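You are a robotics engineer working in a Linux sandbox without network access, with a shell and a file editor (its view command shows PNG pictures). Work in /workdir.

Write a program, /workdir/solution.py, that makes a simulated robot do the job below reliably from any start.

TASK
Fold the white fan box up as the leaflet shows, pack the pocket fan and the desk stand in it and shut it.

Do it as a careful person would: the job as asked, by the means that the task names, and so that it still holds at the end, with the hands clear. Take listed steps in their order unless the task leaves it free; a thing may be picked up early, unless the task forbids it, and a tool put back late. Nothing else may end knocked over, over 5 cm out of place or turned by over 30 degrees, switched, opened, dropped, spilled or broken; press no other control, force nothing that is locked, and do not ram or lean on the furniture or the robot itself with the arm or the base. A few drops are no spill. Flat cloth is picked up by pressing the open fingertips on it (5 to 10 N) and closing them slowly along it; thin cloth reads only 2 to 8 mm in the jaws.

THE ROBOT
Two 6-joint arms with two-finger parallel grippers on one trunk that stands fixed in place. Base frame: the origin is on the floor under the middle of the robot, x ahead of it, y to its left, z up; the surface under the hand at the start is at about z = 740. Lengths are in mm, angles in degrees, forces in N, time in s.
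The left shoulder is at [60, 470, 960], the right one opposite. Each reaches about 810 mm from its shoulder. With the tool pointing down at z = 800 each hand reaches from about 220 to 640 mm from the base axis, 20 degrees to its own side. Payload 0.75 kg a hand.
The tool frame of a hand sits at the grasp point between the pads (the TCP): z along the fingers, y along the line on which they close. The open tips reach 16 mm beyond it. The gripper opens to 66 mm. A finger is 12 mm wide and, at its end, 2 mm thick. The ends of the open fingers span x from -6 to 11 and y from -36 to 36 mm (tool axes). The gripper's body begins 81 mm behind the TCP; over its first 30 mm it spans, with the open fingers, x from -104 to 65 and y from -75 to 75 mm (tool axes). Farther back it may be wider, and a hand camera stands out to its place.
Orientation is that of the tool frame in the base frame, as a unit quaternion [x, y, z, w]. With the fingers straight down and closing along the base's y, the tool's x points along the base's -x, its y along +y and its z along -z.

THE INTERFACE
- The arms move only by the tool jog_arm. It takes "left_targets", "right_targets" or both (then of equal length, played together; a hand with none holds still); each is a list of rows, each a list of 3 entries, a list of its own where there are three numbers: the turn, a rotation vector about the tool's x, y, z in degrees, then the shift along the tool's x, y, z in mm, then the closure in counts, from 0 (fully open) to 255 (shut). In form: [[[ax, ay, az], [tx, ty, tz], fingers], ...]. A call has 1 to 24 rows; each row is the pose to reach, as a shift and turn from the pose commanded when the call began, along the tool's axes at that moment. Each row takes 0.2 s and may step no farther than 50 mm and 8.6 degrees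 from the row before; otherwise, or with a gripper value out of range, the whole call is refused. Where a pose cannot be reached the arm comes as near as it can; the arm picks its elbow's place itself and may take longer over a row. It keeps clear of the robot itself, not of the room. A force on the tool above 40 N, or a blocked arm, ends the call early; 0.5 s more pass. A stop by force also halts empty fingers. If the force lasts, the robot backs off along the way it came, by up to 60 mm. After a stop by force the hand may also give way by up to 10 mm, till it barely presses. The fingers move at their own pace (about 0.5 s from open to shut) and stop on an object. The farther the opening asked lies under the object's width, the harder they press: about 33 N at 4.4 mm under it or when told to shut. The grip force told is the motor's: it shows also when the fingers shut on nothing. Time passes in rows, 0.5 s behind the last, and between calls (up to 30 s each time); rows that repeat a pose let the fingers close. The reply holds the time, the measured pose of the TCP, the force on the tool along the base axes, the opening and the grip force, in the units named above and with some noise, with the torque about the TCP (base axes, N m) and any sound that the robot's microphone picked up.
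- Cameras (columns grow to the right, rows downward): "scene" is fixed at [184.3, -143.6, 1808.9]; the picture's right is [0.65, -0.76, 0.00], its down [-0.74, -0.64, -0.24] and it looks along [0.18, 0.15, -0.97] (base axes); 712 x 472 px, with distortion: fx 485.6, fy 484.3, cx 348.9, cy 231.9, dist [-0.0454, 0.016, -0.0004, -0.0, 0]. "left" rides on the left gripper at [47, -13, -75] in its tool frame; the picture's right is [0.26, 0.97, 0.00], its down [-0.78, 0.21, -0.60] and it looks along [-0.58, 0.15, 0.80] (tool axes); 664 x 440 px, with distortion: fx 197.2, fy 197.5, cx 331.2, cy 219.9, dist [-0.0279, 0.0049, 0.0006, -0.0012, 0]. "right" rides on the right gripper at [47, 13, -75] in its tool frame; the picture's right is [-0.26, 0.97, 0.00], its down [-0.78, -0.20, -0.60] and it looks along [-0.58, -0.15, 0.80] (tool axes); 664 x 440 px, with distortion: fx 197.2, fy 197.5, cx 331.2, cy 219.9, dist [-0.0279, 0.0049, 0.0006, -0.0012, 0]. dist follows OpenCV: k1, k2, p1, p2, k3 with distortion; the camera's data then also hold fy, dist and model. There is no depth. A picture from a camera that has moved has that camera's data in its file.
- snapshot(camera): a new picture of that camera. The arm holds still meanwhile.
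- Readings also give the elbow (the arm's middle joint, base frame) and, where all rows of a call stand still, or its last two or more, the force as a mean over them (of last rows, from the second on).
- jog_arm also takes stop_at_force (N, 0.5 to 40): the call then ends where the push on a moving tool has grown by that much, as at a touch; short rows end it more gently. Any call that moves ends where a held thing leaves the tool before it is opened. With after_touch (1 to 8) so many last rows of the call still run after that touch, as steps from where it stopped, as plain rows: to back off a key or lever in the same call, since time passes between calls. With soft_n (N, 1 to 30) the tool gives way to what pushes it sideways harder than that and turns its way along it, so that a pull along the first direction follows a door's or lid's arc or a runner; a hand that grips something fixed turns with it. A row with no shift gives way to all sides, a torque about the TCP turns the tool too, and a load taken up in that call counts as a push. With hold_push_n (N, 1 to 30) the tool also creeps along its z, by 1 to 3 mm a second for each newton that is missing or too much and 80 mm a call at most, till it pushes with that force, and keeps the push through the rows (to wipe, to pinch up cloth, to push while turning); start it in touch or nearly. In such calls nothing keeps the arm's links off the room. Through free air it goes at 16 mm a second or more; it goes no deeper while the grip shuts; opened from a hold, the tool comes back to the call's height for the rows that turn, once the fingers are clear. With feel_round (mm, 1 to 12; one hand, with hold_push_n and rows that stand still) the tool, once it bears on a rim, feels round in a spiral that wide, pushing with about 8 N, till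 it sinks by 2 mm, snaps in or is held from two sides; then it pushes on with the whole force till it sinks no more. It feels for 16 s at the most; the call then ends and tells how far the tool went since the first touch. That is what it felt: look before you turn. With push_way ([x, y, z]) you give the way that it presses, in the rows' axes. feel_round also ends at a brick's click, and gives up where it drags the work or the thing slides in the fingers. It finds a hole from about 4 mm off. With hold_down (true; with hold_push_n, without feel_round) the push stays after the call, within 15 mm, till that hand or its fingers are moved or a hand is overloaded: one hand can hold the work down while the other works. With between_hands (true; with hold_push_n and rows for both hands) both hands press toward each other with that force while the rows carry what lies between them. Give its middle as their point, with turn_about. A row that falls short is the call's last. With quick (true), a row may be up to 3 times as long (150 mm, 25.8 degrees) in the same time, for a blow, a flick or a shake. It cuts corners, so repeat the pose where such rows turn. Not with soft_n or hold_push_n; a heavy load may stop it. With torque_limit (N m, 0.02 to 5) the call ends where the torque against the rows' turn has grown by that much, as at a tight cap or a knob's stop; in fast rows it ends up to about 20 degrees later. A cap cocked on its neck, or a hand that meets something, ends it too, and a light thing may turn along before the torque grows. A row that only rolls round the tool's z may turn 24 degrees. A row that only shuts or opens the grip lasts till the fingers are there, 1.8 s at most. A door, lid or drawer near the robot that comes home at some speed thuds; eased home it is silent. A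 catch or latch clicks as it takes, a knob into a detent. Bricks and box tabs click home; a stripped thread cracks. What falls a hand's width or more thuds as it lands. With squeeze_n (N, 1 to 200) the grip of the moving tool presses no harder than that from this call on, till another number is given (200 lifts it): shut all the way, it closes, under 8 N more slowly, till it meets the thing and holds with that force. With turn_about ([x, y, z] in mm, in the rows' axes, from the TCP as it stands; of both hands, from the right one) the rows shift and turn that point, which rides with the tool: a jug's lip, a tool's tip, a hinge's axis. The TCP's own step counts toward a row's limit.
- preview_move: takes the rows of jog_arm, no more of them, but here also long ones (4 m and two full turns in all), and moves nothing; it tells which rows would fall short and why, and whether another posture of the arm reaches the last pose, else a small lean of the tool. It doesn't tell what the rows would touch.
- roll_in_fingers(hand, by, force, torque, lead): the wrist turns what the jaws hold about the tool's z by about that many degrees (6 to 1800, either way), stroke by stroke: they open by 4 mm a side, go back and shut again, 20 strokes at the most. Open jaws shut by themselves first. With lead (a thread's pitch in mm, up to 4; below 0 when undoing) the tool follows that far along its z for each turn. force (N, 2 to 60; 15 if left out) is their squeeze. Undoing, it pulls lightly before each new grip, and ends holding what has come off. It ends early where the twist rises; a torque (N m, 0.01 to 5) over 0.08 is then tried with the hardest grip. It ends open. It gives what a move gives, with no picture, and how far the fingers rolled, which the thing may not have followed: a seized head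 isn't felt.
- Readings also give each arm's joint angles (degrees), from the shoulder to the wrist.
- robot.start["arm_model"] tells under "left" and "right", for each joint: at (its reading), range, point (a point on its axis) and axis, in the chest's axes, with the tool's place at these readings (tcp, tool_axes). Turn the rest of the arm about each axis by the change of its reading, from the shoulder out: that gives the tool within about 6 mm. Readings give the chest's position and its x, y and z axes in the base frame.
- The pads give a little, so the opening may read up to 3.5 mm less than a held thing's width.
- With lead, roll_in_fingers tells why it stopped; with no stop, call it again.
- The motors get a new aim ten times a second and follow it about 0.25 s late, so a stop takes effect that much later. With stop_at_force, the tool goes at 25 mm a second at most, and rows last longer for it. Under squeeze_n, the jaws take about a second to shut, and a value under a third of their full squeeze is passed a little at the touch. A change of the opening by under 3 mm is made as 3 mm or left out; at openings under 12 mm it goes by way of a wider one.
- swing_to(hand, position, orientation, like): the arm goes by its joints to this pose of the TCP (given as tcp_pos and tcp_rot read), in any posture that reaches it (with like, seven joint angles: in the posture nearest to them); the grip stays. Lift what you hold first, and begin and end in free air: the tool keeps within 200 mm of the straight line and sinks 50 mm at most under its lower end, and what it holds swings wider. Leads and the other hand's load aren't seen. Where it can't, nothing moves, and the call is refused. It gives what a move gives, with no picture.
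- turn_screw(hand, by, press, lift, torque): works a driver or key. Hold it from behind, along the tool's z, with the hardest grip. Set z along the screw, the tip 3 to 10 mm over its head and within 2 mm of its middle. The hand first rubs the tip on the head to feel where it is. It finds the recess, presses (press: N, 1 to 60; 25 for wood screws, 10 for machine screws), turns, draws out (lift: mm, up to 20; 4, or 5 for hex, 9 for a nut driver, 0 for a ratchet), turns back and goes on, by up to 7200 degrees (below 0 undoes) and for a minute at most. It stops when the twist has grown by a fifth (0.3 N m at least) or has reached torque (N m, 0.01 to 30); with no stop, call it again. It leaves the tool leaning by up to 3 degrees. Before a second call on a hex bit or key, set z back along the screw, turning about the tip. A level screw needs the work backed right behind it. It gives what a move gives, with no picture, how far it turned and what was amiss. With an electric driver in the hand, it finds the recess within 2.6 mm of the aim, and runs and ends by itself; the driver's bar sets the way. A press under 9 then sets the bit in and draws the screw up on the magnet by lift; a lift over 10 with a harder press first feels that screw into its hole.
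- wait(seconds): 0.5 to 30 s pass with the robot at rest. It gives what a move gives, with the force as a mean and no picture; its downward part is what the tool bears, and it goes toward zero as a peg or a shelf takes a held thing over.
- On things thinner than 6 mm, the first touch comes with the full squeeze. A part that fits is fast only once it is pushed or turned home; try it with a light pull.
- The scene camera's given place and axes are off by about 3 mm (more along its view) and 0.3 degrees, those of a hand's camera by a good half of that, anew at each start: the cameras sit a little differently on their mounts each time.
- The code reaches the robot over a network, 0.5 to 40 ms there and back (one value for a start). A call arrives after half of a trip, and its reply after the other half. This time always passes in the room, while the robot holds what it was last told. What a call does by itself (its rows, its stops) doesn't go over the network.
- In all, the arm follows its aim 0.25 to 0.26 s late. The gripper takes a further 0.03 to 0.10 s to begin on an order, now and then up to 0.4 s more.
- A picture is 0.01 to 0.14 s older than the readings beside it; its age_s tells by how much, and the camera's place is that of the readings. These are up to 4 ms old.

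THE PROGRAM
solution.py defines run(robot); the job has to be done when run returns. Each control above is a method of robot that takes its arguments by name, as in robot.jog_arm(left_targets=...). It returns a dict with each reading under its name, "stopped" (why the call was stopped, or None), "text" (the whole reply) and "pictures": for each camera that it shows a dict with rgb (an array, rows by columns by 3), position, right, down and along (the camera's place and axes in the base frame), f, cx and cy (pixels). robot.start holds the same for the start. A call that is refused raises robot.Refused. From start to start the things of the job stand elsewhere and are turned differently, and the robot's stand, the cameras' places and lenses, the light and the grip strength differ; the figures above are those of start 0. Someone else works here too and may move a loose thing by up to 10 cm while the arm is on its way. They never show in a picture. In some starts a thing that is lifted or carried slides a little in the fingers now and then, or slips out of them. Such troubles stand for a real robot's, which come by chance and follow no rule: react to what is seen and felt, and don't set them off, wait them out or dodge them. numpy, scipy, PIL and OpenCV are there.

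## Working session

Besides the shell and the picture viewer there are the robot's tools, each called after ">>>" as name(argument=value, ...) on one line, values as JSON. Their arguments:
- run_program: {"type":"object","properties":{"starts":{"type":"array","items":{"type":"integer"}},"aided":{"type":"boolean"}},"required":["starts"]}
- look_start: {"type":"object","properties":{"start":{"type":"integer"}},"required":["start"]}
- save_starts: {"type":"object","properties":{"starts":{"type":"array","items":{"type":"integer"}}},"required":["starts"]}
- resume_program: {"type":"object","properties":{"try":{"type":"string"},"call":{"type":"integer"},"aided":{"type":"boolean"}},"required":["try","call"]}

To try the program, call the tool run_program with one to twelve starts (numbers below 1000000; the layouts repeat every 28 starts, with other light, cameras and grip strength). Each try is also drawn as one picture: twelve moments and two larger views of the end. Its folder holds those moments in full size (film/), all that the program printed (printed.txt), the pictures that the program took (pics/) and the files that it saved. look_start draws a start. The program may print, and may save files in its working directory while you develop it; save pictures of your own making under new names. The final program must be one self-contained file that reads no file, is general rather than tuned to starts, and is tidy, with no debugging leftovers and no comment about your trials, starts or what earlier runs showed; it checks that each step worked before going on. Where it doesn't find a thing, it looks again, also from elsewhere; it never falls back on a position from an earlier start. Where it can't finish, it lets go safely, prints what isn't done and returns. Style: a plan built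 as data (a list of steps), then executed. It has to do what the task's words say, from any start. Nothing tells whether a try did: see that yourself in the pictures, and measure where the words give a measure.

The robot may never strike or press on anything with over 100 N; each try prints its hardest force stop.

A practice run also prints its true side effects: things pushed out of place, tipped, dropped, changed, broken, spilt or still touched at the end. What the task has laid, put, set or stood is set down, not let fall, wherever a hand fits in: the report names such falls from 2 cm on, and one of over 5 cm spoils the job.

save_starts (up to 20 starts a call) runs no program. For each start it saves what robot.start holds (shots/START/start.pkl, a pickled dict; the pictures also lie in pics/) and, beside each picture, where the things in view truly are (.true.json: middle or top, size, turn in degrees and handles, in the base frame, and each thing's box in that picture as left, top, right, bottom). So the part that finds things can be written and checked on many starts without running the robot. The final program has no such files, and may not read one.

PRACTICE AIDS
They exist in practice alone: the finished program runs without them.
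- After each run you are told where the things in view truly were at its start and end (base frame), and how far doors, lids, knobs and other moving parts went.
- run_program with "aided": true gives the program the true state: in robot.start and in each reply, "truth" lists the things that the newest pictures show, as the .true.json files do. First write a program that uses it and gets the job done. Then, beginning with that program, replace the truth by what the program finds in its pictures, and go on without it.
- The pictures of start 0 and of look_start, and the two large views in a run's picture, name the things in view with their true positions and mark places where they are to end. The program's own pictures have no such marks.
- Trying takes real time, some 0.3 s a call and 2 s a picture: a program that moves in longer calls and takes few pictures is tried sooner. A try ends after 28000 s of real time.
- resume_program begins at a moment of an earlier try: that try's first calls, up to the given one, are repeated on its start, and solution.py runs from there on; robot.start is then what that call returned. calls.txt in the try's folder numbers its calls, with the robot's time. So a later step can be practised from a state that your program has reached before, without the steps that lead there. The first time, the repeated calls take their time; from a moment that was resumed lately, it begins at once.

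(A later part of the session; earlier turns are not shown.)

```bash
cd /workdir; cat src/p5*.py src/p7*.py
```

```text
# ---------------------------------------------------------------- what is known of the work

PARKED = {hand: pose([310, SIDE[hand] * 400, TABLE + 230], attitude(-15 * SIDE[hand], 12)) for hand in HANDS}
# Poses of the left hand (x, y, height, facing, lean, roll) from which its camera sees the flat blank.
CALIBRATION_POSES = [(330, 200, 130, -90, 0, 0), (400, 160, 90, -50, 20, 30), (330, 60, 130, -90, 20, -50),
                     (440, 40, 110, -45, 35, -30), (320, -30, 110, -80, 30, 40), (300, 120, 90, -120, 10, 0)]
# Poses of the left hand (x, y, facing) from which its camera sees its half of the table.
LOOKOUTS = [(310, 400, -15), (450, 380, 0), (400, 300, -80), (400, 480, -90)]


class Job(Hands):
    """The hands with what the cameras have shown: the box's place and folds, the fan and the stand."""

    def __init__(self, robot):
        super().__init__(robot)
        self.folds, self.fixed, self.peaks = dict.fromkeys(BLANK.hinges, 0.), {'rim'}, {}
        self.seen, self.places, self.packed_fan, self.first_x, self.attempt = dict(self.folds), {}, None, None, 0
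        self.scene_error, self.calibrated = np.eye(4), False
        self.casts = {camera: [] for camera in ('scene',) + HANDS}

    def eye_of(self, camera, picture, angles=None):
        return camera_pose(picture) @ self.scene_error if camera == 'scene' else self.arms[camera].eye(angles)

    def snap(self, camera):
        picture = self.call('snapshot', camera=camera)['pictures'][camera]
        self.casts[camera].append(colour_cast(picture))
        return View(camera, picture, self.eye_of(camera, picture), np.median(self.casts[camera], 0))

    def fix(self, **folds):
        """Notes folds that a catch holds; they are not looked for again."""
        self.folds.update(folds)
        self.fixed.update(folds)

    def park(self):
        for hand in HANDS:
            self.swing(hand, PARKED[hand])

    def look_out(self, hand, k):
        x, y, facing = LOOKOUTS[k]
        self.go(np.eye(4), step=45, **{hand: [pose([x, SIDE[hand] * y, TABLE + 230], attitude(SIDE[hand] * facing, 12))]})
        return self.snap(hand)

    def calibrate(self, sightings):
        """Fits the joints' offsets and the cameras' errors to (view, joint readings) of the flat blank."""
        box, seen = self.box, []
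        for view, angles in sightings:
            view.eye = self.eye_of(view.camera, view.picture, angles)
            fit = fit_card([view], box, self.folds, [1e-3] * 3, {}, [(30, 30, 30, 10, 10, 10)], (40, 25, 15, 8, 4, 2.5, 2.5))
            if fit.found > 60 and fit.share > .55:
                spread = np.linalg.inv(fit.knowledge[-6:, -6:]) + np.diag([.4] * 3 + [.08] * 3) ** 2
                seen.append((view, angles, inv(box) @ fit.eyes[0], np.linalg.cholesky(np.linalg.inv(spread)).T))
        doubt = np.r_[50, 50, 20, 3, 3, 5, .3, .3, .3, [1, 1, 1, 2, 2, 2.5, .3, .3, .3, .2, .2, .2] * 2]

        def misfit(x):
            self.box, self.scene_error = box @ level(*x[:3], z=0), twist(x[3:9])
            for arm, own in zip(self.arms.values(), x[9:].reshape(2, 12)):
                arm.offsets, arm.mount_error = own[:6], twist(own[6:])
            return np.concatenate([x / doubt] + [
                weight @ gap(inv(self.box @ eye) @ self.eye_of(view.camera, view.picture, angles), np.eye(4))
                for view, angles, eye, weight in seen])

        solution = least_squares(misfit, np.zeros(len(doubt)), x_scale=doubt, loss='soft_l1', f_scale=3, max_nfev=12)
        good = np.linalg.norm(misfit(solution.x)[len(doubt):].reshape(-1, 6), axis=1) < 10
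        return all(sum(ok for ok, (view, *_) in zip(good, seen) if view.camera == hand) >= 5 for hand in HANDS)

    def best_reading(self, views, wanted):
        """Reads the views as expected; if that fits badly, also with less of the last change and the box elsewhere."""
        ears = {name: self.folds[name] for name in EARS if BLANK.panels[name].parent in wanted}
        bounds = {name: angle + 30 for name, angle in {**wanted, **ears}.items() if name not in self.fixed}
        fits = []
        for moved in (False, True):
            for part in (1, .5, 0) if bounds else (1,):
                folds = {**self.folds, **{name: part * self.folds[name] + (1 - part) * self.seen[name] for name in bounds}}
                fits.append(read_card(views, search_box(views, folds) if moved else self.box, folds, bounds, self.fixed))
                if fits[-1].share > .75:
                    return fits[-1]
        return max(fits, key=lambda fit: fit.found * fit.share)

    def survey(self, wanted=None, hands=HANDS, behind=110):
        """Looks at the box from the front and from behind, and finds it anew if it is not where it was."""
        for last in (False, True):
            stand = level(*np.clip(place_of(self.box), (300, -120, -20), (440, 150, 20)))
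            self.go(step=40, **{hand: [self.risen(hand, 150), Aim(inv(self.box) @ stand @ pose(
                [0, 110 if hand == 'left' else -behind, 170], attitude(-90 * SIDE[hand], 27)), OPEN)] for hand in hands})
            views = [self.snap(camera) for camera in ('scene', *hands)]
            fit = self.best_reading(views, wanted or {})
            shift = np.linalg.norm(gap(fit.box, self.box)[:2])
            if fit.share > .45 and fit.found > 100:
                self.box, self.folds, self.seen = fit.box, fit.folds, dict(fit.folds)
                if shift < 30 or last:
                    return views
        raise Trouble('the box does not look as it should')

    def glance(self, hand):
        """Corrects the box's place by the camera of a hand that is about to touch it."""
        view = self.snap(hand)
        fit = fit_card([view], self.box, self.folds, (6, 6, 2), {}, [(.5, .5, .5, .1, .1, .1)])
        if fit.share >= .45 and fit.found > 50:
            self.box = fit.box
        elif fit.share < .45 and fit.sought > 30:
            fit = read_card([self.snap('scene'), view], self.box, self.folds, {}, self.fixed)
            if fit.share < .45 or np.linalg.norm(gap(fit.box, self.box)[:2]) > 12:
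                raise Trouble('the box is no longer where it was')

    def watch(self, hand, *guesses):
        """Reads the box's place, the lid and the flap while the hands stay at work, from the likeliest guess at them."""
        views, eye_doubt = [self.snap('scene'), self.snap(hand)], [(1.5, 1.5, 2, .15, .15, .15), (.5, .5, .5, .1, .1, .1)]
        fits = [fit_card(views, self.box, {**self.folds, **guess}, (3, 3, 1), {'flap': 1, **dict.fromkeys(guess, 8)}, eye_doubt,
                         (25, 15, 8, 4, 2.5, 2.5)) for guess in guesses]
        fit = max(fits, key=lambda fit: fit.found * fit.share)
        if fit.share < .45:
            raise Trouble('the box does not look as it should')
        self.box, self.folds = fit.box, fit.folds

    def seek(self, name, views, places):
        """The best of the places for a thing; the white stand is not looked for on the white card."""
        if name == 'stand':
            card = apply(self.box, BLANK.footprint(self.folds)[0])
            places = places[cKDTree(card[:, :2]).query(places[:, :2])[0] > 25]
        return find_thing(views, name, places) if len(places) else (0, None)

    def locate(self, name, hand):
        """Finds the fan or the stand on the table, from more and more places till it shows well."""
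        places, views = grid(span(170, 730, 10), span(-650, 650, 10), THINGS[name].turns), []
        for looker, k in [(looker, k) for looker in (hand, OTHER[hand]) for k in range(len(LOOKOUTS))]:
            views.append(self.look_out(looker, k))
            score, place = self.seek(name, views + [self.snap('scene')] * (k == 0), places)
            if score > THINGS[name].clear_score:
                self.places[name] = place
                return
        raise Trouble(f'the {name} was not found')

    def look_again(self, name, hand):
        """Finds a thing anew from a hand above it, or else from afar; returns how far it lies from where it did."""
        before = self.places[name]
        near = before + grid(span(-130, 130, 10), span(-130, 130, 10), THINGS[name].turns)
        score, place = self.seek(name, [self.snap(hand)], near)
        if score < THINGS[name].clear_score - .1:
            self.go(**{hand: [self.risen(hand, 150)]})
            self.locate(name, hand)
            return np.inf
        self.places[name] = place
        return np.abs(outline_of(name, place) - outline_of(name, before)).max()


def get_bearings(job):
    """Finds the blank, calibrates both arms on it, and finds the fan and the stand."""
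    job.park()
    scene = job.snap('scene')
    rough = search_box([scene] + [job.look_out(hand, 2) for hand in HANDS if job.attempt], job.folds)
    fit = read_card([scene], rough, job.folds, {})
    if fit.found < 50:
        raise Trouble('the blank was not found')
    job.box = fit.box
    job.first_x = job.first_x or job.box[0, 3]
    sightings = [(scene, None)]
    for hand in HANDS:
        arm, s, own = job.arms[hand], SIDE[hand], []
        for x, y, z, facing, lean, roll in CALIBRATION_POSES:
            position = [x, s * y + np.clip(job.box[1, 3] - 30, -150, 120) / 2, TABLE + z]
            job.go(np.eye(4), step=45, **{hand: [pose(position, attitude(s * facing, lean) @ turn([0, 0, s * roll]))]})
            own.append((job.snap(hand), arm.angles))
        job.go(np.eye(4), step=45, **{hand: [PARKED[hand]]})
        arm.mount = fit_mount([view for view, _ in own], arm.mount)
        sightings += own
    if not (job.calibrate(sightings) or job.calibrate(sightings)):
        raise Trouble('the pictures of the blank do not agree')
    job.locate('fan', 'left')
    job.locate('stand', 'right')
    job.calibrated = True


# ---------------------------------------------------------------- the plan

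# wanted: the least angle that each hinge is to keep; a step is tried again till they do, and may at last miss by slack.
Step = namedtuple('Step', 'what action station wanted slack check', defaults=(None, {}, 0, None))


def hinge_step(what, action, station, name, least, slack, **options):
    return Step(what.format(name), partial(action, name=name, **options), station, {name: least}, slack)


PLAN = [
    Step('find the blank, the fan and the stand', get_bearings),
    Step('make room for the blank', make_room),
    hinge_step('fold the {} up', fold_panel, FAR, 'far side', 85, 4),
    hinge_step('fold the {} up', fold_panel, NEAR, 'near side', 85, 4),
    *[hinge_step('fold the {} in', fold_ear, MIDDLE, name, 78, 6, peak=150) for name in EARS[:2]],
    *[hinge_step('fold the {} in', fold_ear, MIDDLE, name, 85, 5, peak=159) for name in EARS[2:]],
    *[hinge_step('square the {}', square_side, FRONT, name, 84, 3) for name in ('far side', 'near side')],
    hinge_step('lift the {} wall', fold_panel, FRONT, 'inner', 22, 4),
    Step('fold the front wall up', raise_front, FRONT, {'front': 35}, 5),
    Step('crease the inner wall', crease_inner, FRONT, {'front': 35, 'inner': 46}, 6),
    Step('roll the inner wall over till its tabs click', roll_front, FRONT, {'front': 85, 'rim': 85, 'inner': 85}),
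    hinge_step('fold the {} in', fold_panel, FRONT, 'far wing', 89, 3),
    hinge_step('fold the {} in', fold_panel, TURNED, 'near wing', 89, 3),
    hinge_step('crease the {}', fold_panel, FREE, 'flap', 52, 10, bend=wring_over),
    Step('pack the fan', pack_fan, FREE),
    Step('pack the stand', pack_stand, FREE),
    Step('lift the back wall', raise_back, FREE, {'back': 16}, 4),
    Step('shut the lid', shut_lid, FREE, {'back': 80, 'lid': 80}, check=lid_is_home)]
TRIES = 4


def let_go(job):
    """Takes the load off both hands, opens them, draws them back and parks them."""
    def relax(hand):
        arm = job.arms[hand]
        return [pushing(0, 0, 0)] + [Aim(width=OPEN if arm.grip_force > 1 or arm.width > 10 else None)] * 5

    def draw_back(hand):
        return [job.aimed(hand) @ pose([0, 0, -np.clip(130 - job.aimed(hand)[2, 3], 0, 80)])]

    for path in (relax, draw_back, lambda hand: [job.risen(hand, 170)]):
        for hands in (HANDS, HANDS[:1], HANDS[1:]):
            with suppress(Trouble):
                job.go(step=12, squeeze=200, **{hand: path(hand) for hand in hands})
                if hands == HANDS:
                    break
    for hand in HANDS:
        with suppress(Trouble):
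            job.swing(hand, PARKED[hand])


def as_wanted(job, step, slack=0):
    return all(job.folds[name] >= least - slack for name, least in step.wanted.items()) and (not step.check or step.check(job))


def carry_out(job, step):
    """Does a step and looks at the outcome, again if need be; returns what is amiss in the end."""
    amiss, behind = None, 270 if any(BLANK.hangs_on(name, 'back') for name in step.wanted) else 110
    for job.attempt in range(TRIES):
        try:
            if amiss and job.calibrated:
                job.survey(step.wanted, behind=behind)
            if step.wanted and as_wanted(job, step):
                return None
            if step.station:
                bring_to(job, step.station)
            step.action(job)
            job.survey(step.wanted, behind=behind)
            if as_wanted(job, step, step.slack * (job.attempt > 1)):
                return None
            amiss = ', '.join(f'the {name} stands at {job.folds[name]:.0f} degrees' for name in step.wanted)
        except Trouble as trouble:
            amiss = str(trouble)
            let_go(job)
    return amiss


def run(robot):
    job = Job(robot)
    for number, step in enumerate(PLAN):
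        amiss = carry_out(job, step)
        if amiss:
            print(f'Could not {step.what}: {amiss}.')
            print('Not done: ' + '; '.join(later.what for later in PLAN[number:]) + '.')
            break
    else:
        print('The box is folded, packed and shut.')
    let_go(job)
```

```bash
cd /workdir; cat src/p6*.py
```

```text
# ---------------------------------------------------------------- holding and sliding the blank

def hold(job, hand, u, v, lean=30, force=18, width=6, height=CARD):
    """Presses the card down with one hand's fingertips."""
    def at(z, lean):
        return finger_at((u, v, height + z), attitude(-90 * SIDE[hand], lean))

    lean = job.lean_for(hand, lean, lambda lean: (at(0, lean), at(110, lean)))
    job.go(**{hand: [at(110, lean)]})
    job.glance(hand)
    job.go(**{hand: [Aim(at(80, lean), width), at(25, lean)]})
    job.go(step=8, **{hand: [at(6, lean), at(0, lean), pushing(0, 0, -force / 2), pushing(0, 0, -force)]})


def slide(job, goal, force=10):
    """Slides the blank over the table to goal, under the fingertips of both hands."""
    beyond = blend(job.box, goal, 1.08)
    spots = {'left': 10 if job.folds['inner'] > 7 else 150, 'right': -195}
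    skew = np.tan(np.radians(np.clip(place_of(job.box)[2], -35, 35))) / 2

    def at(hand, z, lean):
        return finger_at((skew * spots[hand], spots[hand], CARD + z), attitude(-90 * SIDE[hand], lean))

    leans = {hand: job.lean_for(hand, 10, lambda lean: [frame @ at(hand, z, lean) for frame in (job.box, beyond) for z in (0, 110)],
                                np.eye(4)) for hand in HANDS}
    job.go(**{hand: [at(hand, 110, leans[hand])] for hand in HANDS})
    job.glance('left')
    job.go(**{hand: [Aim(at(hand, 80, leans[hand]), 20), at(hand, 25, leans[hand])] for hand in HANDS})
    job.go(step=8, **{hand: [at(hand, 6, leans[hand]), at(hand, 0, leans[hand]), pushing(0, 0, -force / 2),
                             pushing(0, 0, -force)] for hand in HANDS})
    paths = {}
    for hand in HANDS:
        tips = [blend(job.box, beyond, t) @ job.aimed(hand) for t in np.linspace(0, 1, 11)]
        pulls = [.8 * force * (B - A)[:2, 3] / max(np.linalg.norm((B - A)[:2, 3]), .6) for A, B in zip(tips, tips[1:])]
        paths[hand] = [Aim(T, None, (*pull, -force)) for T, pull in zip(tips[1:], pulls)]
    job.go(np.eye(4), step=12, rest=2, **paths)
    job.box = goal
    job.go(**{hand: [pushing(0, 0, -force)] for hand in HANDS})
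    job.lift_off(*HANDS)


def drag(job, goal):
    """Draws the box over the table to goal by its rolled front wall."""
    grasp = pose([0, RIM_V, RIM_Z - 22], attitude(0, 10))
    job.go(left=[Aim(pose([0, 0, 110]) @ grasp, OPEN)])
    job.glance('left')
    job.go(left=[Aim(pose([0, 0, 45]) @ grasp, 32)])
    job.go(step=10, left=[grasp])
    job.grip('left', 0, squeeze=20, rest=5)
    job.box = goal
    job.go(step=12, swing=3, rest=2, left=[grasp])
    job.grip('left', 32)
    job.lift_off('left')


# Where the box is to stand for a step, and by how much it may lie nearer, farther or turned.
Station = namedtuple('Station', 'x yaw nearer farther turned')
FAR, NEAR, MIDDLE = Station(332, -8, 15, 12, 4), Station(422, -8, 4, 10, 4), Station(405, -7, 3, 8, 4)
FRONT, TURNED, FREE = Station(395, -7, 25, 18, 7), Station(400, 10, 6, 16, 4), Station(395, 6, 25, 25, 10)


def place_for(job, station):
    """A station's place; it moves out and to the left where the table may begin too far from the robot."""
    x = max(station.x, min(job.first_x - 95, 365))
    return x, 30 + 2 * (x - station.x), station.yaw


def bring_to(job, station):
    place = place_for(job, station)
    for leeway in (0, 3, 6, 15):
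        dx, dy, dyaw = place_of(job.box) - place
        if max(-dx - station.nearer, dx - station.farther, abs(dy) - 20, 2 * (abs(dyaw) - station.turned)) <= leeway:
            return
        (drag if 'front' in job.fixed else slide)(job, level(*place))
        job.survey()
    raise Trouble('the blank does not slide to its place')


# ---------------------------------------------------------------- bending a flat panel up

# A crease's frame has x outward along the flat panel; the hand faces along its y (way = 1) or against it.
Crease = namedtuple('Crease', 'place length hand way pinch bend holder rest_angle')
Pinch = namedtuple('Pinch', 'along lean slant roll opening', defaults=[OPEN])
Bend = namedtuple('Bend', 'along lean peak dwell ramp force lift most', defaults=[None] * 4)
WING = Pinch(0, 15, 2.9, 34), Bend(0, 15, 172, 4, 10, 2.5, 2.5, 8), (0, 0, 15), 97
CREASES = {
    'far side': Crease((126.5, 0, 0), 53.2, 'left', -1, Pinch(35, 25, 2.5, 30), Bend(35, 30, 148, 10, 6, 2.5, 2.5, 10), (-45, -17), 88),
    'near side': Crease((-126.5, 0, 180), 53.2, 'left', 1, Pinch(-45, 0, 2.5, 30), Bend(-35, 15, 148, 10, 6, 2.5, 2.5, 9), (45, -17), 88),
    'inner': Crease((0, 123.9, 90), 51.6, 'left', -1, Pinch(30, 0, 2.6, 43, 60), Bend(-30, 5, 90, 4, 10, 6, 1, 16), (-25, -52, 45), 35),
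    'far wing': Crease((122, -191, 0), 45, 'right', 1, *WING),
    'near wing': Crease((-122, -191, 180), 45, 'right', -1, *WING),
    'flap': Crease((0, -235.2, -90), 44.5, 'right', 1, WING[0], Bend(0, 5, 120, 3), (0, 0, 15), 66)}
SPRING_SET = .575


def pinch_up(job, crease, slant):
    """Pinches a flat panel between its edge and a finger pressed on its neighbour, and rolls it up a little."""
    hand, arm, (along, lean, _, roll, opening) = crease.hand, job.arms[crease.hand], crease.pinch

    def go(*aims, **options):
        job.go(job.box @ level(*crease.place, z=0), **options, **{hand: aims})

    def at(tilt, x, z, width, lean):
        return finger_at((x, along, z), turn([0, tilt, 0]) @ attitude(90 * crease.way, lean), crease.way, width)

    x = crease.length + 6 - opening
    at = partial(at, lean=job.lean_for(hand, lean, lambda lean: (at(slant, x, 95, OPEN, lean), at(-roll, x, 0, 50, lean)),
                                       job.box @ level(*crease.place, z=0)))
    go(Aim(at(slant, x, 95, OPEN), OPEN))
    job.glance(hand)
    go(Aim(at(slant, x, 25, opening), opening))
    go(at(slant, x, 10, opening), step=8)
    job.settle(hand)
    go(at(slant, x, CARD, opening), pushing(0, 0, -6), step=3)
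    go(Aim(None, crease.length + 1, (-3, 0, -6)), rest=3, squeeze=30)
    width = arm.width
    x = (inv(job.box @ level(*crease.place, z=0)) @ arm.tip())[0, 3] - width / 2
    try:
        go(Aim(at(slant, x, CARD + 1.5, width), None, (0, 0, -10)), Aim(at(slant, x, CARD, width), None, (0, 0, -15)),
           pushing(0, 0, -20))
        job.grip(hand, crease.length - 8, squeeze=14)
        go(*[Aim(at(tilt, x, CARD, width), None, (-2, 0, -20)) for tilt in (-8, -roll)], swing=4)
        job.wait(2)
        go(at(-.75 * roll, x, CARD, width), at(-roll / 2, x, CARD, width), pushing(0, 0, 0), step=6, swing=5)
    except Slipped:
        pass
    go(*[Aim(at(-roll / 2, x - 8, 6, OPEN), OPEN, (0, 0, 0))] * 3, at(-roll / 2, x - 8, 25, OPEN), at(0, x - 8, 70, OPEN),
       step=4, squeeze=200)


def bend_over(job, crease, angle, peak):
    """Bends a panel that stands at angle on to peak with the outer finger, and keeps it there a while."""
    hand, length, (along, lean, _, dwell, ramp, force, lift, most) = crease.hand, crease.length, crease.bend

    def go(*aims, **options):
        job.go(job.box @ level(*crease.place, z=0), **options, **{hand: aims})

    def at(x, z, lean):
        return finger_at((x, along, z), turn([0, ramp, 0]) @ attitude(90 * crease.way, lean), -crease.way)

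    def under(angle, effort=1, depth=15):
        (c, s), pad = unit(angle), unit(85 - ramp)
        if angle < 85 - ramp:
            edge = np.array([length * c + HALF * s, HALF + length * s - HALF * c])
            point = edge - pad * min(depth, (edge[1] - 2) / pad[1])
        else:
            point = (length - depth) * c + HALF * s, HALF + (length - depth) * s - HALF * c
        push = -force * s - np.interp(angle, [35, 65], [7, 0]), 0, lift * c * np.interp(angle, [30, 60], [.3, 1])
        return Aim(at(*point), None, effort * np.array(push))

    at = partial(at, lean=job.lean_for(hand, lean, lambda lean: [at(length + 10, z, lean) for z in (0, 95)],
                                       job.box @ level(*crease.place, z=0)))
    outside, low, first = (length + 10, 2.5, 8) if angle < 55 else (length * unit(angle)[0] + 28, length - 15, 66)
    go(Aim(at(outside, 95), OPEN))
    job.glance(hand)
    go(at(outside, low + 18))
    go(at(outside, low), step=6)
    go(*[under(a) for a in span(first, 66, 6)], step=5)
    go(*[under(a) for a in np.linspace(66, peak, 11)], step=8, rest=1)
    job.press_on(hand, most, 2)
    for _ in range(dwell // 2):
        job.press_on(hand, most, 1)
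        job.wait(1.3)
    clear = max(22, length * unit(SPRING_SET * peak - 15)[0] + 12)
    go(*[under(a, 0) for a in np.linspace(peak, 75, 7)], at(clear, length - 15), at(clear, length + 30), step=14)


def wring_over(job, crease, angle, peak, opening=30):
    """Takes a panel that stands at angle by its faces and turns it about its crease; a low one is taken twice."""
    hand, length, (along, lean, _, dwell, *_) = crease.hand, crease.length, crease.bend

    def go(*aims, **options):
        job.go(job.box @ level(*crease.place, z=0), **options, **{hand: aims})

    def at(slope, point, finger=0, lean=0):
        R = turn([0, 90 - slope, 0]) @ attitude(90 * crease.way, lean)
        return finger_at((point[0], along, HALF + point[1]), R, finger, opening)

    at = partial(at, lean=job.lean_for(hand, lean, lambda lean: [at(a, 20 * unit(a), 0, lean) for a in (50, peak)],
                                       job.box @ level(*crease.place, z=0)))
    go(Aim(at(90, (length, 95)), OPEN))
    job.glance(hand)
    for goal in (72, peak) if angle < 35 else (peak,):
        slope, edge = max(angle, 50), length * unit(angle) + HALF * unit(angle - 90)
        depth = min(24, (edge[1] - 1) / unit(slope)[1])
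        tip, outer = edge - depth * unit(slope), -crease.way
        go(Aim(at(slope, tip + (12, 0) + 45 * unit(slope), outer), opening))
        go(at(slope, tip + (12, 0), outer), at(slope, tip + (1, 0), outer), step=7)
        go(Aim(at(slope, (length - depth) * unit(slope)), 0), step=2, rest=5, squeeze=30)
        if goal == peak:
            job.lift_off(OTHER[hand])
            job.go(**{OTHER[hand]: [pose([0, -130 * SIDE[hand], 150], attitude(90 * SIDE[hand], 27))]})
        with suppress(Slipped):
            go(*[Aim(at(a, (length - depth) * unit(a)), None, (0, 0, -3)) for a in np.linspace(slope, goal, 6)], swing=5)
            job.wait(dwell)
            angle = SPRING_SET * goal
            go(*[Aim(at(a, (length - depth) * unit(a)), None, (0, 0, 0)) for a in np.linspace(goal, max(angle, 50), 4)])
        job.grip(hand, opening)
        job.go(step=15, **{hand: [job.aimed(hand) @ pose([0, 0, -45])]})


def fold_panel(job, name, bend=bend_over):
    crease = CREASES[name]
    for change in (0, .6, -.5, 1.1, None):
        if not job.arms[OTHER[crease.hand]].push.any():
            hold(job, OTHER[crease.hand], *crease.holder)
        if job.folds[name] >= 7:
            break
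        if change is None:
            raise Trouble(f'the {name} did not come up from the table')
        pinch_up(job, crease, crease.pinch.slant + change)
        job.folds[name] = 12
        job.survey({name: 12}, [crease.hand], behind=270)
    peak = job.peaks.get(name, crease.bend.peak)
    if name in job.peaks and job.folds[name] > crease.rest_angle / 2:
        peak = min(peak + np.clip((crease.rest_angle - job.folds[name]) / SPRING_SET, 0, 20), 176)
    bend(job, crease, job.folds[name], peak)
    job.peaks[name], job.folds[name] = peak, crease.rest_angle
    job.lift_off(OTHER[crease.hand])


# ---------------------------------------------------------------- the ears and the side walls

def fold_ear(job, name, peak, radius=43, height=17):
    """Swings an ear of a standing side wall inward with the corner of the outer finger."""
    su, sv = 1 if 'far' in name else -1, 1 if 'front' in name else -1
    hand = 'left' if sv > 0 else 'right'

    def at(angle, lean, z=height, off=HALF, force=0):
        (c, s), width = unit(angle), np.interp(angle, [-30, 0, 45], [OPEN, 44, 34])
        R = attitude(-sv * (90 - su * np.interp(angle, [70, 155], [0, 55])), lean)
        point = np.array([su * (127.5 - radius * s + off * c), sv * (60.7 + radius * c + off * s), z])
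        return Aim(pose(point - R[:, 1] * su * sv * width / 2 + R[:, 0] * TIP_HALF, R), width,
                   (-su * c * force, -sv * s * force, 0))

    first = int(np.clip(job.folds[name] - 3, -33, -15))
    hold(job, OTHER[hand], -45 * su, -17 * sv)
    at = partial(at, lean=job.lean_for(hand, 22, lambda lean: [at(first, lean, 110, 16).pose] + [
        at(a, lean).pose for a in (first, 45, 90, peak)]))
    job.go(**{hand: [at(first, z=110, off=16)]})
    job.glance(hand)
    job.go(**{hand: [at(first, z=68, off=16)]})
    job.go(step=12, **{hand: [at(first, off=16)]})
    peak += 4 * job.attempt
    job.go(step=7, **{hand: [at(a, force=1.5 * (a > 0)) for a in (*range(first, peak - 8, 15), peak)]})
    job.press_on(hand, 8)
    job.wait(3)
    job.go(step=12, **{hand: [at(a) for a in (135, 120, 100, 80)] + [at(75, off=12), at(75, z=90, off=12)]})
    job.folds[name] = 85
    job.go(**{hand: [pose([0, 130 * sv, 150], attitude(-90 * sv, 27))]})
    job.lift_off(OTHER[hand])


def square_side(job, name):
    """Pushes a side wall upright again, as folding its ears leaves it leaning outward."""
    su = 1 if 'far' in name else -1

    def at(u, z, lean):
        return Aim(finger_at((su * u, 35, z), attitude(-90, lean), su, 60), 60)

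    hold(job, 'right', -45 * su, -17)
    at = partial(at, lean=job.lean_for('left', 30, lambda lean: [at(150, z, lean).pose for z in (39, 100)]))
    job.go(left=[at(150, 100)])
    job.glance('left')
    job.go(step=10, left=[at(150, 39)])
    job.go(step=4, rest=3, left=[at(123 - 2 * job.attempt, 39)])
    job.go(step=8, left=[at(145, 39), at(145, 90)])
    job.folds[name] = 89
    job.go(left=[pose([0, 130, 150], attitude(-90, 27))])
    job.lift_off('right')


# ---------------------------------------------------------------- the rolled front wall

RIM_V, RIM_Z, BASE_HOLDER = 60.8, 55.9, (-30, -12, 38)


def on_inner(front, rim, inner, r):
    """(v, z) of the point on the inner wall's under side that is r from its crease, and the way it bends."""
    angle = front + rim + inner
    point = (64.1, HALF) + 53.1 * unit(front) + 6.7 * unit(front + rim) + r * unit(angle) + HALF * unit(angle - 90)
    return point, angle


def inner_edge(job):
    return on_inner(job.folds['front'], job.folds['rim'], job.folds['inner'], 54.6)[0]


def raise_front(job, u=30):
    """Bends the front wall up against the ears with the outer finger under the creased inner wall."""
    def at(v, z, push=(0, 0)):
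        return Aim(finger_at((u, v, z), attitude(0, 5, -27), 1), OPEN, np.r_[0, push])

    def under(front):
        point, angle = on_inner(front, 5, 72, 10)
        return at(*point, np.interp(front, [0, 30, 90], [11, 9, 8]) * unit(angle + 75))

    hold(job, 'right', *BASE_HOLDER)
    v, z = inner_edge(job)
    job.go(left=[at(v + 12, 110)])
    job.glance('left')
    job.go(step=12, left=[at(v + 12, z + 5), at(v + 4, z - 8), at(140, 10), at(130, 10)])
< truncated lines 303-304 >
...(75, 60, 48)] + [at(125, 55), at(135, 115)])
    job.folds['front'] = 45
    job.lift_off('right')


def on_wall(v, z, push=(0, 0), width=OPEN):
    """The left hand astride the front wall, with its inner fingertip at (v, z)."""
    return Aim(finger_at((30, v, z), attitude(0, 5), -1, width), width, np.r_[0, push])


def lay_inner_over(job, last):
    """Pushes the front wall up by the inner wall and bends that over the ears; returns the aims it went through."""
    rim, bend = job.folds['rim'], job.folds['rim'] + job.folds['inner']
    stages = [(job.folds['front'], 0, bend, 1), (62, 2, bend + 6, 2), (74, 3, bend + 13, 3), (84, 5, bend + 23, 4),
              (86, 6, bend + 34, 5)] + [(88, 9, angle, 6) for angle in span(last - 22, last, 11) if angle > bend + 41]
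    path = []
    for front, give, angle, force in stages:
        (v, z), angle = on_inner(front, rim + give, min(angle, max(last, bend)) - rim - give, 40)
        path.append(on_wall(v + 2 * unit(angle)[1], z, force * unit(angle + 85)))
    hold(job, 'right', *BASE_HOLDER)
    outside = max(inner_edge(job)[0] + 18, 130)
    job.go(left=[on_wall(outside, 125)])
    job.glance('left')
    job.go(left=[on_wall(outside, path[0].pose[2, 3])])
    job.follow(4, 6, left=path)
    return [on_wall(outside, 125)] + path


def crease_inner(job):
    """Bends the inner wall well over once, so that its crease gives way first when the wall is rolled."""
    path = lay_inner_over(job, 109)
    job.wait(4)
    job.go(step=10, left=[aim._replace(push=(0, 0, 0)) for aim in path[::-1]])
    job.folds.update(front=50, inner=55)
    job.lift_off('right')


def roll_front(job):
    """Rolls the inner wall down behind the ears, pinches it against the front wall and presses its tabs home."""
    def closing(rim, inner, force):
        (v, z), angle = on_inner(90, rim, inner, 42)
        return on_wall(v, z, force * unit(angle + 75), min(OPEN, outer - v))

    outer = 67 if job.folds['rim'] > 20 else 76
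    if job.folds['front'] < 80:
        lay_inner_over(job, 123)
        job.folds['rim'] = 30
        path = [closing(*k) for k in ((13, 120, 6), (13, 132, 7), (18, 136, 12), (30, 132, 16), (42, 128, 19), (52, 125, 21))]
        held = job.aimed('right')
        job.follow(4, left=path, right=[Aim(held, None, np.array([0, -.7 * aim.push[1], -19])) for aim in path])
    else:
        hold(job, 'right', *BASE_HOLDER)
        job.go(left=[on_wall(25, 100)])
        job.go(step=10, left=[on_wall(25, 10)])
    job.grip('left', 0, squeeze=28, rest=7)
    job.arms['left'].aim = job.arms['left'].angles
    job.go(rest=6, squeeze=13, left=[pushing(0, 0, 0)], right=[pushing(0, 0, -10)])
    if not 5 < job.arms['left'].width < 14:
        raise Trouble('the inner wall is not pinched against the front wall')
    job.folds.update(front=90, rim=58, inner=121)
    try:
        press_tabs_home(job)
    finally:
        job.folds['rim'] = job.folds['rim'] if 'front' in job.fixed else 33


def press_tabs_home(job):
    """With the left hand pinching the rolled wall, presses on its top, at last with both hands."""
    def right_at(z, v):
        return Aim(pose([-70, v, z], attitude(90, 26, -27)), 0)

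    def press(right, left):
        job.go(rest=3, right=[pushing(0, 0, -right)], left=[pushing(0, 0, -left)])

    clicks = job.clicks
    job.lift_off('right', height=80)
    job.go(right=[right_at(95, -10)._replace(width=OPEN)])
    job.glance('right')
    job.go(right=[right_at(80, -10)])
    for v in (57, 54, 60):
        job.go(right=[right_at(76, v)])
        job.go(step=6, right=[right_at(66, v), right_at(59, v)])
        for forces in ((10, 8), (18, 16), (24, 21), (27, 25), (29, 27), (29, 27), (29, 27)):
            if job.clicks == clicks:
                press(*forces)
        if job.clicks > clicks:
            break
        press(10, 8)
        job.go(step=6, left=[pushing(0, 0, 0)], right=[pushing(0, 0, 0), right_at(76, v)])
    else:
        raise Trouble('the tabs did not click home')
    job.fix(front=90, rim=90, inner=90)
    job.go(left=[pushing(0, 0, 0)])
    job.grip('left', 30)
    job.go(step=12, left=[job.risen('left', 70), Aim(pose([55, RIM_V, 70], attitude(0, 5)), 0)], rest=2)
    job.go(step=5, left=[pose([55, RIM_V, RIM_Z], attitude(0, 5))])
    for forces in ((25, 12), (27, 20)):
        press(*forces)
    job.lift_off(*HANDS)


# ---------------------------------------------------------------- packing

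# The hand, where it grips along the thing and how high, the width there, and how far the folding
# needs the table on that hand's side.
Packing = namedtuple('Packing', 'hand grip_at height width room')
PACKING = {'fan': Packing('left', 12, 6, 30, 220), 'stand': Packing('right', 0, 6, 46, 290)}
FLAP_V = 52


def take(job, name, least_lean=15):
    """Grips a thing where it lies; returns the hand's pose in the thing's frame."""
    (hand, grip_at, height, width, _), arm = PACKING[name], job.arms[PACKING[name].hand]

    def grasp_at(facing, lean):
        return pose([grip_at, 0, height], attitude(facing - job.places[name][2], lean))

    def near(back, up, facing, lean):
        return pose([*(-back * unit(facing)), up]) @ level(*job.places[name]) @ grasp_at(facing, lean)

    def still_there(back, up):
        job.go(np.eye(4), **{hand: [Aim(near(back, up, *way), OPEN)]})
        return job.look_again(name, hand) < 10

    for _ in range(5):
        facings = [wrap(job.places[name][2] + 20, 90) - 20] if name == 'fan' else [50, 75, 20]
        ways = [(facing, lean) for lean in span(least_lean, 50, 5) for facing in facings]
        way = next((way for way in ways if all(arm.reaches(near(*at, *way)) for at in ((45, 110), (0, 110), (0, 0)))), ways[0])
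        job.go(**{hand: [job.risen(hand, 110)]})
        if still_there(45, 110) and still_there(15, 62) and still_there(0, 28):
            break
    else:
        raise Trouble(f'the {name} does not stay in one place')
    grasp, frame = grasp_at(*way), level(*job.places[name])
    job.go(frame, step=15, **{hand: [pose([0, 0, 26]) @ grasp]})
    job.settle(hand)
    job.go(frame, step=10, **{hand: [grasp]})
    job.grip(hand, 0, squeeze=25, rest=7)
    if abs(arm.width - width + 1.5) > 5:
        raise Trouble(f'the {name} is not between the fingers')
    return grasp


def set_down(job, name, goal):
    """Lowers a held thing till it stands, lets it go and lifts the hand; goal is the hand's pose."""
    hand, width = PACKING[name].hand, PACKING[name].width
    job.go(step=8, **{hand: [pose([0, 0, 1]) @ goal, pushing(0, 0, -4)]})
    if job.arms[hand].width < width - 8:
        raise Slipped(f'the {name} has slipped out')
    job.go(rest=3, squeeze=200, **{hand: [Aim(None, width + 9, (0, 0, 0))]})
    job.go(step=15, **{hand: [pose([0, 0, 80]) @ goal]})


def make_room(job):
    """Moves the fan and the stand outward if they lie where the blank is to be folded."""
    for name, (hand, *_, room) in PACKING.items():
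        if (SIDE[hand] * outline_of(name, job.places[name])[:, 1]).min() < room + (hand == 'left') * place_for(job, FAR)[1]:
            grasp = take(job, name)
            x, _, yaw = job.places[name]
            place = np.array([np.clip(x, 330, 480), SIDE[hand] * 390, yaw])
            goal = inv(job.box) @ level(*place) @ grasp
            job.go(step=15, **{hand: [job.risen(hand, grasp[2, 3] + 12), pose([0, 0, 12]) @ goal]})
            set_down(job, name, goal)
            job.places[name] = place


def put_in(job, name, grasp, place):
    hand, goal = PACKING[name].hand, level(*place, CARD) @ grasp
    job.go(np.eye(4), step=45, **{OTHER[hand]: [PARKED[OTHER[hand]]]})
    job.go(step=15, **{hand: [job.risen(hand, 85)]})
    job.go(step=20, **{hand: [pose([0, 0, 75]) @ goal]})
    job.glance(hand)
    set_down(job, name, goal)
    job.places[name] = place_of(job.box @ level(*place, 0))


def beside_handle(fan):
    """The middle (u, v) of the room between the fan's handle and the flap's way, and that room's width."""
    u = 45 * np.sign(unit(fan[2])[0])
    edge = fan[1] + (u - fan[0]) * np.tan(np.radians(fan[2])) + 15 / abs(unit(fan[2])[0])
    return (u, (edge + FLAP_V) / 2), FLAP_V - edge


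def pack_fan(job):
    """Lays the fan in the box aslant, with its handle toward the back, so that the stand fits beside it."""
    grasp = take(job, 'fan')
    put_in(job, 'fan', grasp, (-14, -19, -13) if grasp[0, 0] < 0 else (14, -19, 193))
    near = job.places['fan'] + grid(span(-40, 40, 10), span(-40, 40, 10), span(-30, 30, 15))
    score, job.places['fan'] = find_thing(job.survey(), 'fan', near)
    job.packed_fan = place_of(inv(job.box) @ level(*job.places['fan']))
    u, v, _ = outline_of('fan', job.packed_fan).T
    if score < .3 or np.abs(u).max() > 112 or v.min() < -63 or v.max() > FLAP_V or beside_handle(job.packed_fan)[1] < 54:
        raise Trouble('the fan does not lie in its place in the box')


def pack_stand(job, facing=80):
    spot = beside_handle(job.packed_fan)[0]
    lean = job.lean_for('right', 15, lambda lean: [pose([*spot, z], attitude(facing, lean)) for z in (8, 90)])
    grasp = take(job, 'stand', lean)
    put_in(job, 'stand', grasp, (*spot, facing + 180 - place_of(grasp)[2]))


# ---------------------------------------------------------------- shutting

def on_lid(back, lid, r, depth):
    """(v, z) of the point r along the lid from its crease and depth toward its inside, and that inward way."""
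    inward = unit(90 - back - lid)
    return (-64.1, HALF) + 52.9 * unit(180 - back) + r * unit(180 - back - lid) + depth * inward, inward


def hold_rim(job):
    hold(job, 'left', -10, RIM_V + 3, lean=50, force=20, width=30, height=RIM_Z - 1)
    job.go(left=[pushing(0, -2, -20)])


def raise_back(job, peak=65):
    """Takes the near wing and lifts the lid by it, so that the back wall stays bent a little."""
    def at(back, depth=15, width=None, force=0):
        point, inward = on_lid(back, 0, 46 + (depth - 15) * min(1, 55 / depth) - 3, depth)
        lean = min(job.folds['near wing'], 102) - 90
        R = turn([-back, 0, 0]) @ turn([0, lean, 0]) @ attitude(90, 35)
        return Aim(pose([-122 + depth * np.tan(np.radians(lean)), *point], R), width, (0, *(force * inward)))

    hold_rim(job)
    back = job.folds['back']
    job.go(right=[at(back, 110, OPEN)])
    job.glance('right')
    job.go(right=[at(back, 55, 28)])
    job.go(step=8, right=[at(back, 15)])
    job.grip('right', 0, squeeze=25, rest=5)
    job.go(step=8, swing=4, rest=2, right=[at(a, force=2.5) for a in span(back + 5, peak + 5 * job.attempt, 5)])
    job.wait(8)
    job.go(step=10, right=[at(a) for a in np.linspace(peak, .55 * peak, 4)])
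    job.grip('right', 28)
    job.go(step=15, right=[at(.55 * peak, 55), at(.55 * peak, 90)])
    job.folds['back'] = 25
    job.go(step=12, left=[pushing(0, 0, 0), job.risen('left', 120)])


def behind_lid(back, lid, push=(0, 0), lean=55):
    """The right hand's fingertips on the outside of the lid; under its end while it is still low."""
    R = attitude(90, lean)
    if back + lid < 58:
        point = on_lid(back, lid, 119.6, -HALF)[0] + 30 * unit(lean - 103) + 9.4 * R[1:, 0]
    else:
        r = np.interp(back + lid, [58, 90], [82, 60])
        point = on_lid(back, lid, r, -HALF - TIP_HALF * abs(unit(180 - back - lid - lean)[1]))[0]
    return Aim(pose([-10, *point], R), 50, np.r_[0, push])


def before_box(v, z):
    return pose([-10, v, z], attitude(-90, 50))


def shoehorn(v, z, force=0):
    """The left hand tilted so that the outer face of one finger stands upright, with its tip at (v, z)."""
    return Aim(finger_at((-10, v, z), attitude(0, 5, -27), -1, 40), 40, np.r_[0, force * unit(195)])


def flap_tip(lid, flap):
    return on_lid(90, lid, 118.2, 0)[0] + 44.5 * unit(90 - lid - flap)


def tip_lid_over(job, last=56):
    """Pushes the back wall up and the lid over, till a push from above keeps it so without the left hand."""
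    back, lid = job.folds['back'], job.folds['lid']
    hold_rim(job)
    start = behind_lid(back, lid).pose
    job.go(right=[Aim(pose([0, v, z]) @ start, 50) for v, z in ((-70, max(180 - start[2, 3], 0)), (-70, 0), (-12, 0))])
    job.go(step=10, right=[behind_lid(a, lid, 2.5 * unit(90 - a - lid)) for a in np.linspace(back, 90, 9)])
    job.follow(5, 8, right=[behind_lid(90, a, 5.5 * unit(-a)) for a in np.linspace(max(lid, 8), last, 6)])
    job.go(rest=1, left=[pushing(0, 0, -18)], right=[pushing(0, 1.5, -5.5)])
    job.go(step=12, left=[pushing(0, 0, -force) for force in (12, 7, 3, 0)] + [
        before_box(v, z) for v, z in ((75, 66), (115, 90), (110, 145))])
    job.folds['back'] = 90
    job.watch('left', {'lid': last + 1})


def tuck_flap(job, bent=110):
    """Bends the flap in by its edge with a left finger, and lowers the lid till the flap has slid down it into the box."""
    lid, flap = job.folds['lid'], job.folds['flap']
    offset = inv(job.box) @ job.arms['right'].tip() @ inv(behind_lid(90, lid).pose)

    def lead(stages, most=6):
        tips = [flap_tip(at, angle) + (3, np.interp(angle, [flap, bent], [-14, -11])) for at, angle, _ in stages]
        right = [behind_lid(90, at, force * unit(-at) + (2, 0)) for at, _, force in stages]
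        job.follow({'left': (0, 7, 3), 'right': (0, 6, most)}, left=[shoehorn(v, max(z, 47), 6.5) for v, z in tips],
                   right=[aim._replace(pose=offset @ aim.pose) for aim in right])

    v, z = flap_tip(lid, flap)
    job.go(left=[shoehorn(v + 30, z + 10), shoehorn(v + 14, z - 10)])
    job.go(step=5, left=[shoehorn(v + 3, z - 14)])
    low = np.clip(lid, 56, 62)
    lead([(low, angle, 7.5) for angle in (*np.linspace(flap + 10, bent, 6), bent)], most=0)
    if job.aimed('left')[1, 3] - (inv(job.box) @ job.arms['left'].tip())[1, 3] < -4:
        raise Trouble('the flap does not bend in')
    lead([(angle, bent, 8) for angle in np.linspace(low + 3, 68, 3)])
    if job.arms['left'].lag()[2] < -8:
        raise Trouble('the finger that guides the flap stands on the front wall')
    lead([(angle, bent, force) for angle, force in ((70, 9), (72, 10), (75, 11), (75, 11))])
    job.go(step=4, left=[shoehorn(54, 52), shoehorn(62, 62), shoehorn(70, 72)])
    job.go(left=[before_box(110, 145)], right=[pushing(0, 1, -7)])
    job.watch('left', {'lid': 89, 'flap': 90}, {'lid': 75, 'flap': 98}, {'lid': 75, 'flap': 65})
    if job.folds['back'] + job.folds['lid'] < 170 and job.folds['flap'] < 82:
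        raise Trouble('the flap is not behind the front wall')


def lid_is_home(job):
    return 'flap' in job.fixed and job.folds['back'] + job.folds['lid'] > 174


def shut_lid(job):
    job.fixed.discard('flap')
    if job.folds['back'] + job.folds['lid'] < 165:
        tip_lid_over(job)
        tuck_flap(job)
    else:
        job.go(right=[behind_lid(90, 50)])
    job.go(step=4, right=[behind_lid(90, 92, (0, -8), 45)])
    job.go(rest=3, right=[pushing(0, 0, -16)])
    job.wait(6)
    job.lift_off('right', height=150)
    job.folds.update(back=88, lid=94)
    job.fix(flap=85)
    job.wait(5)
```

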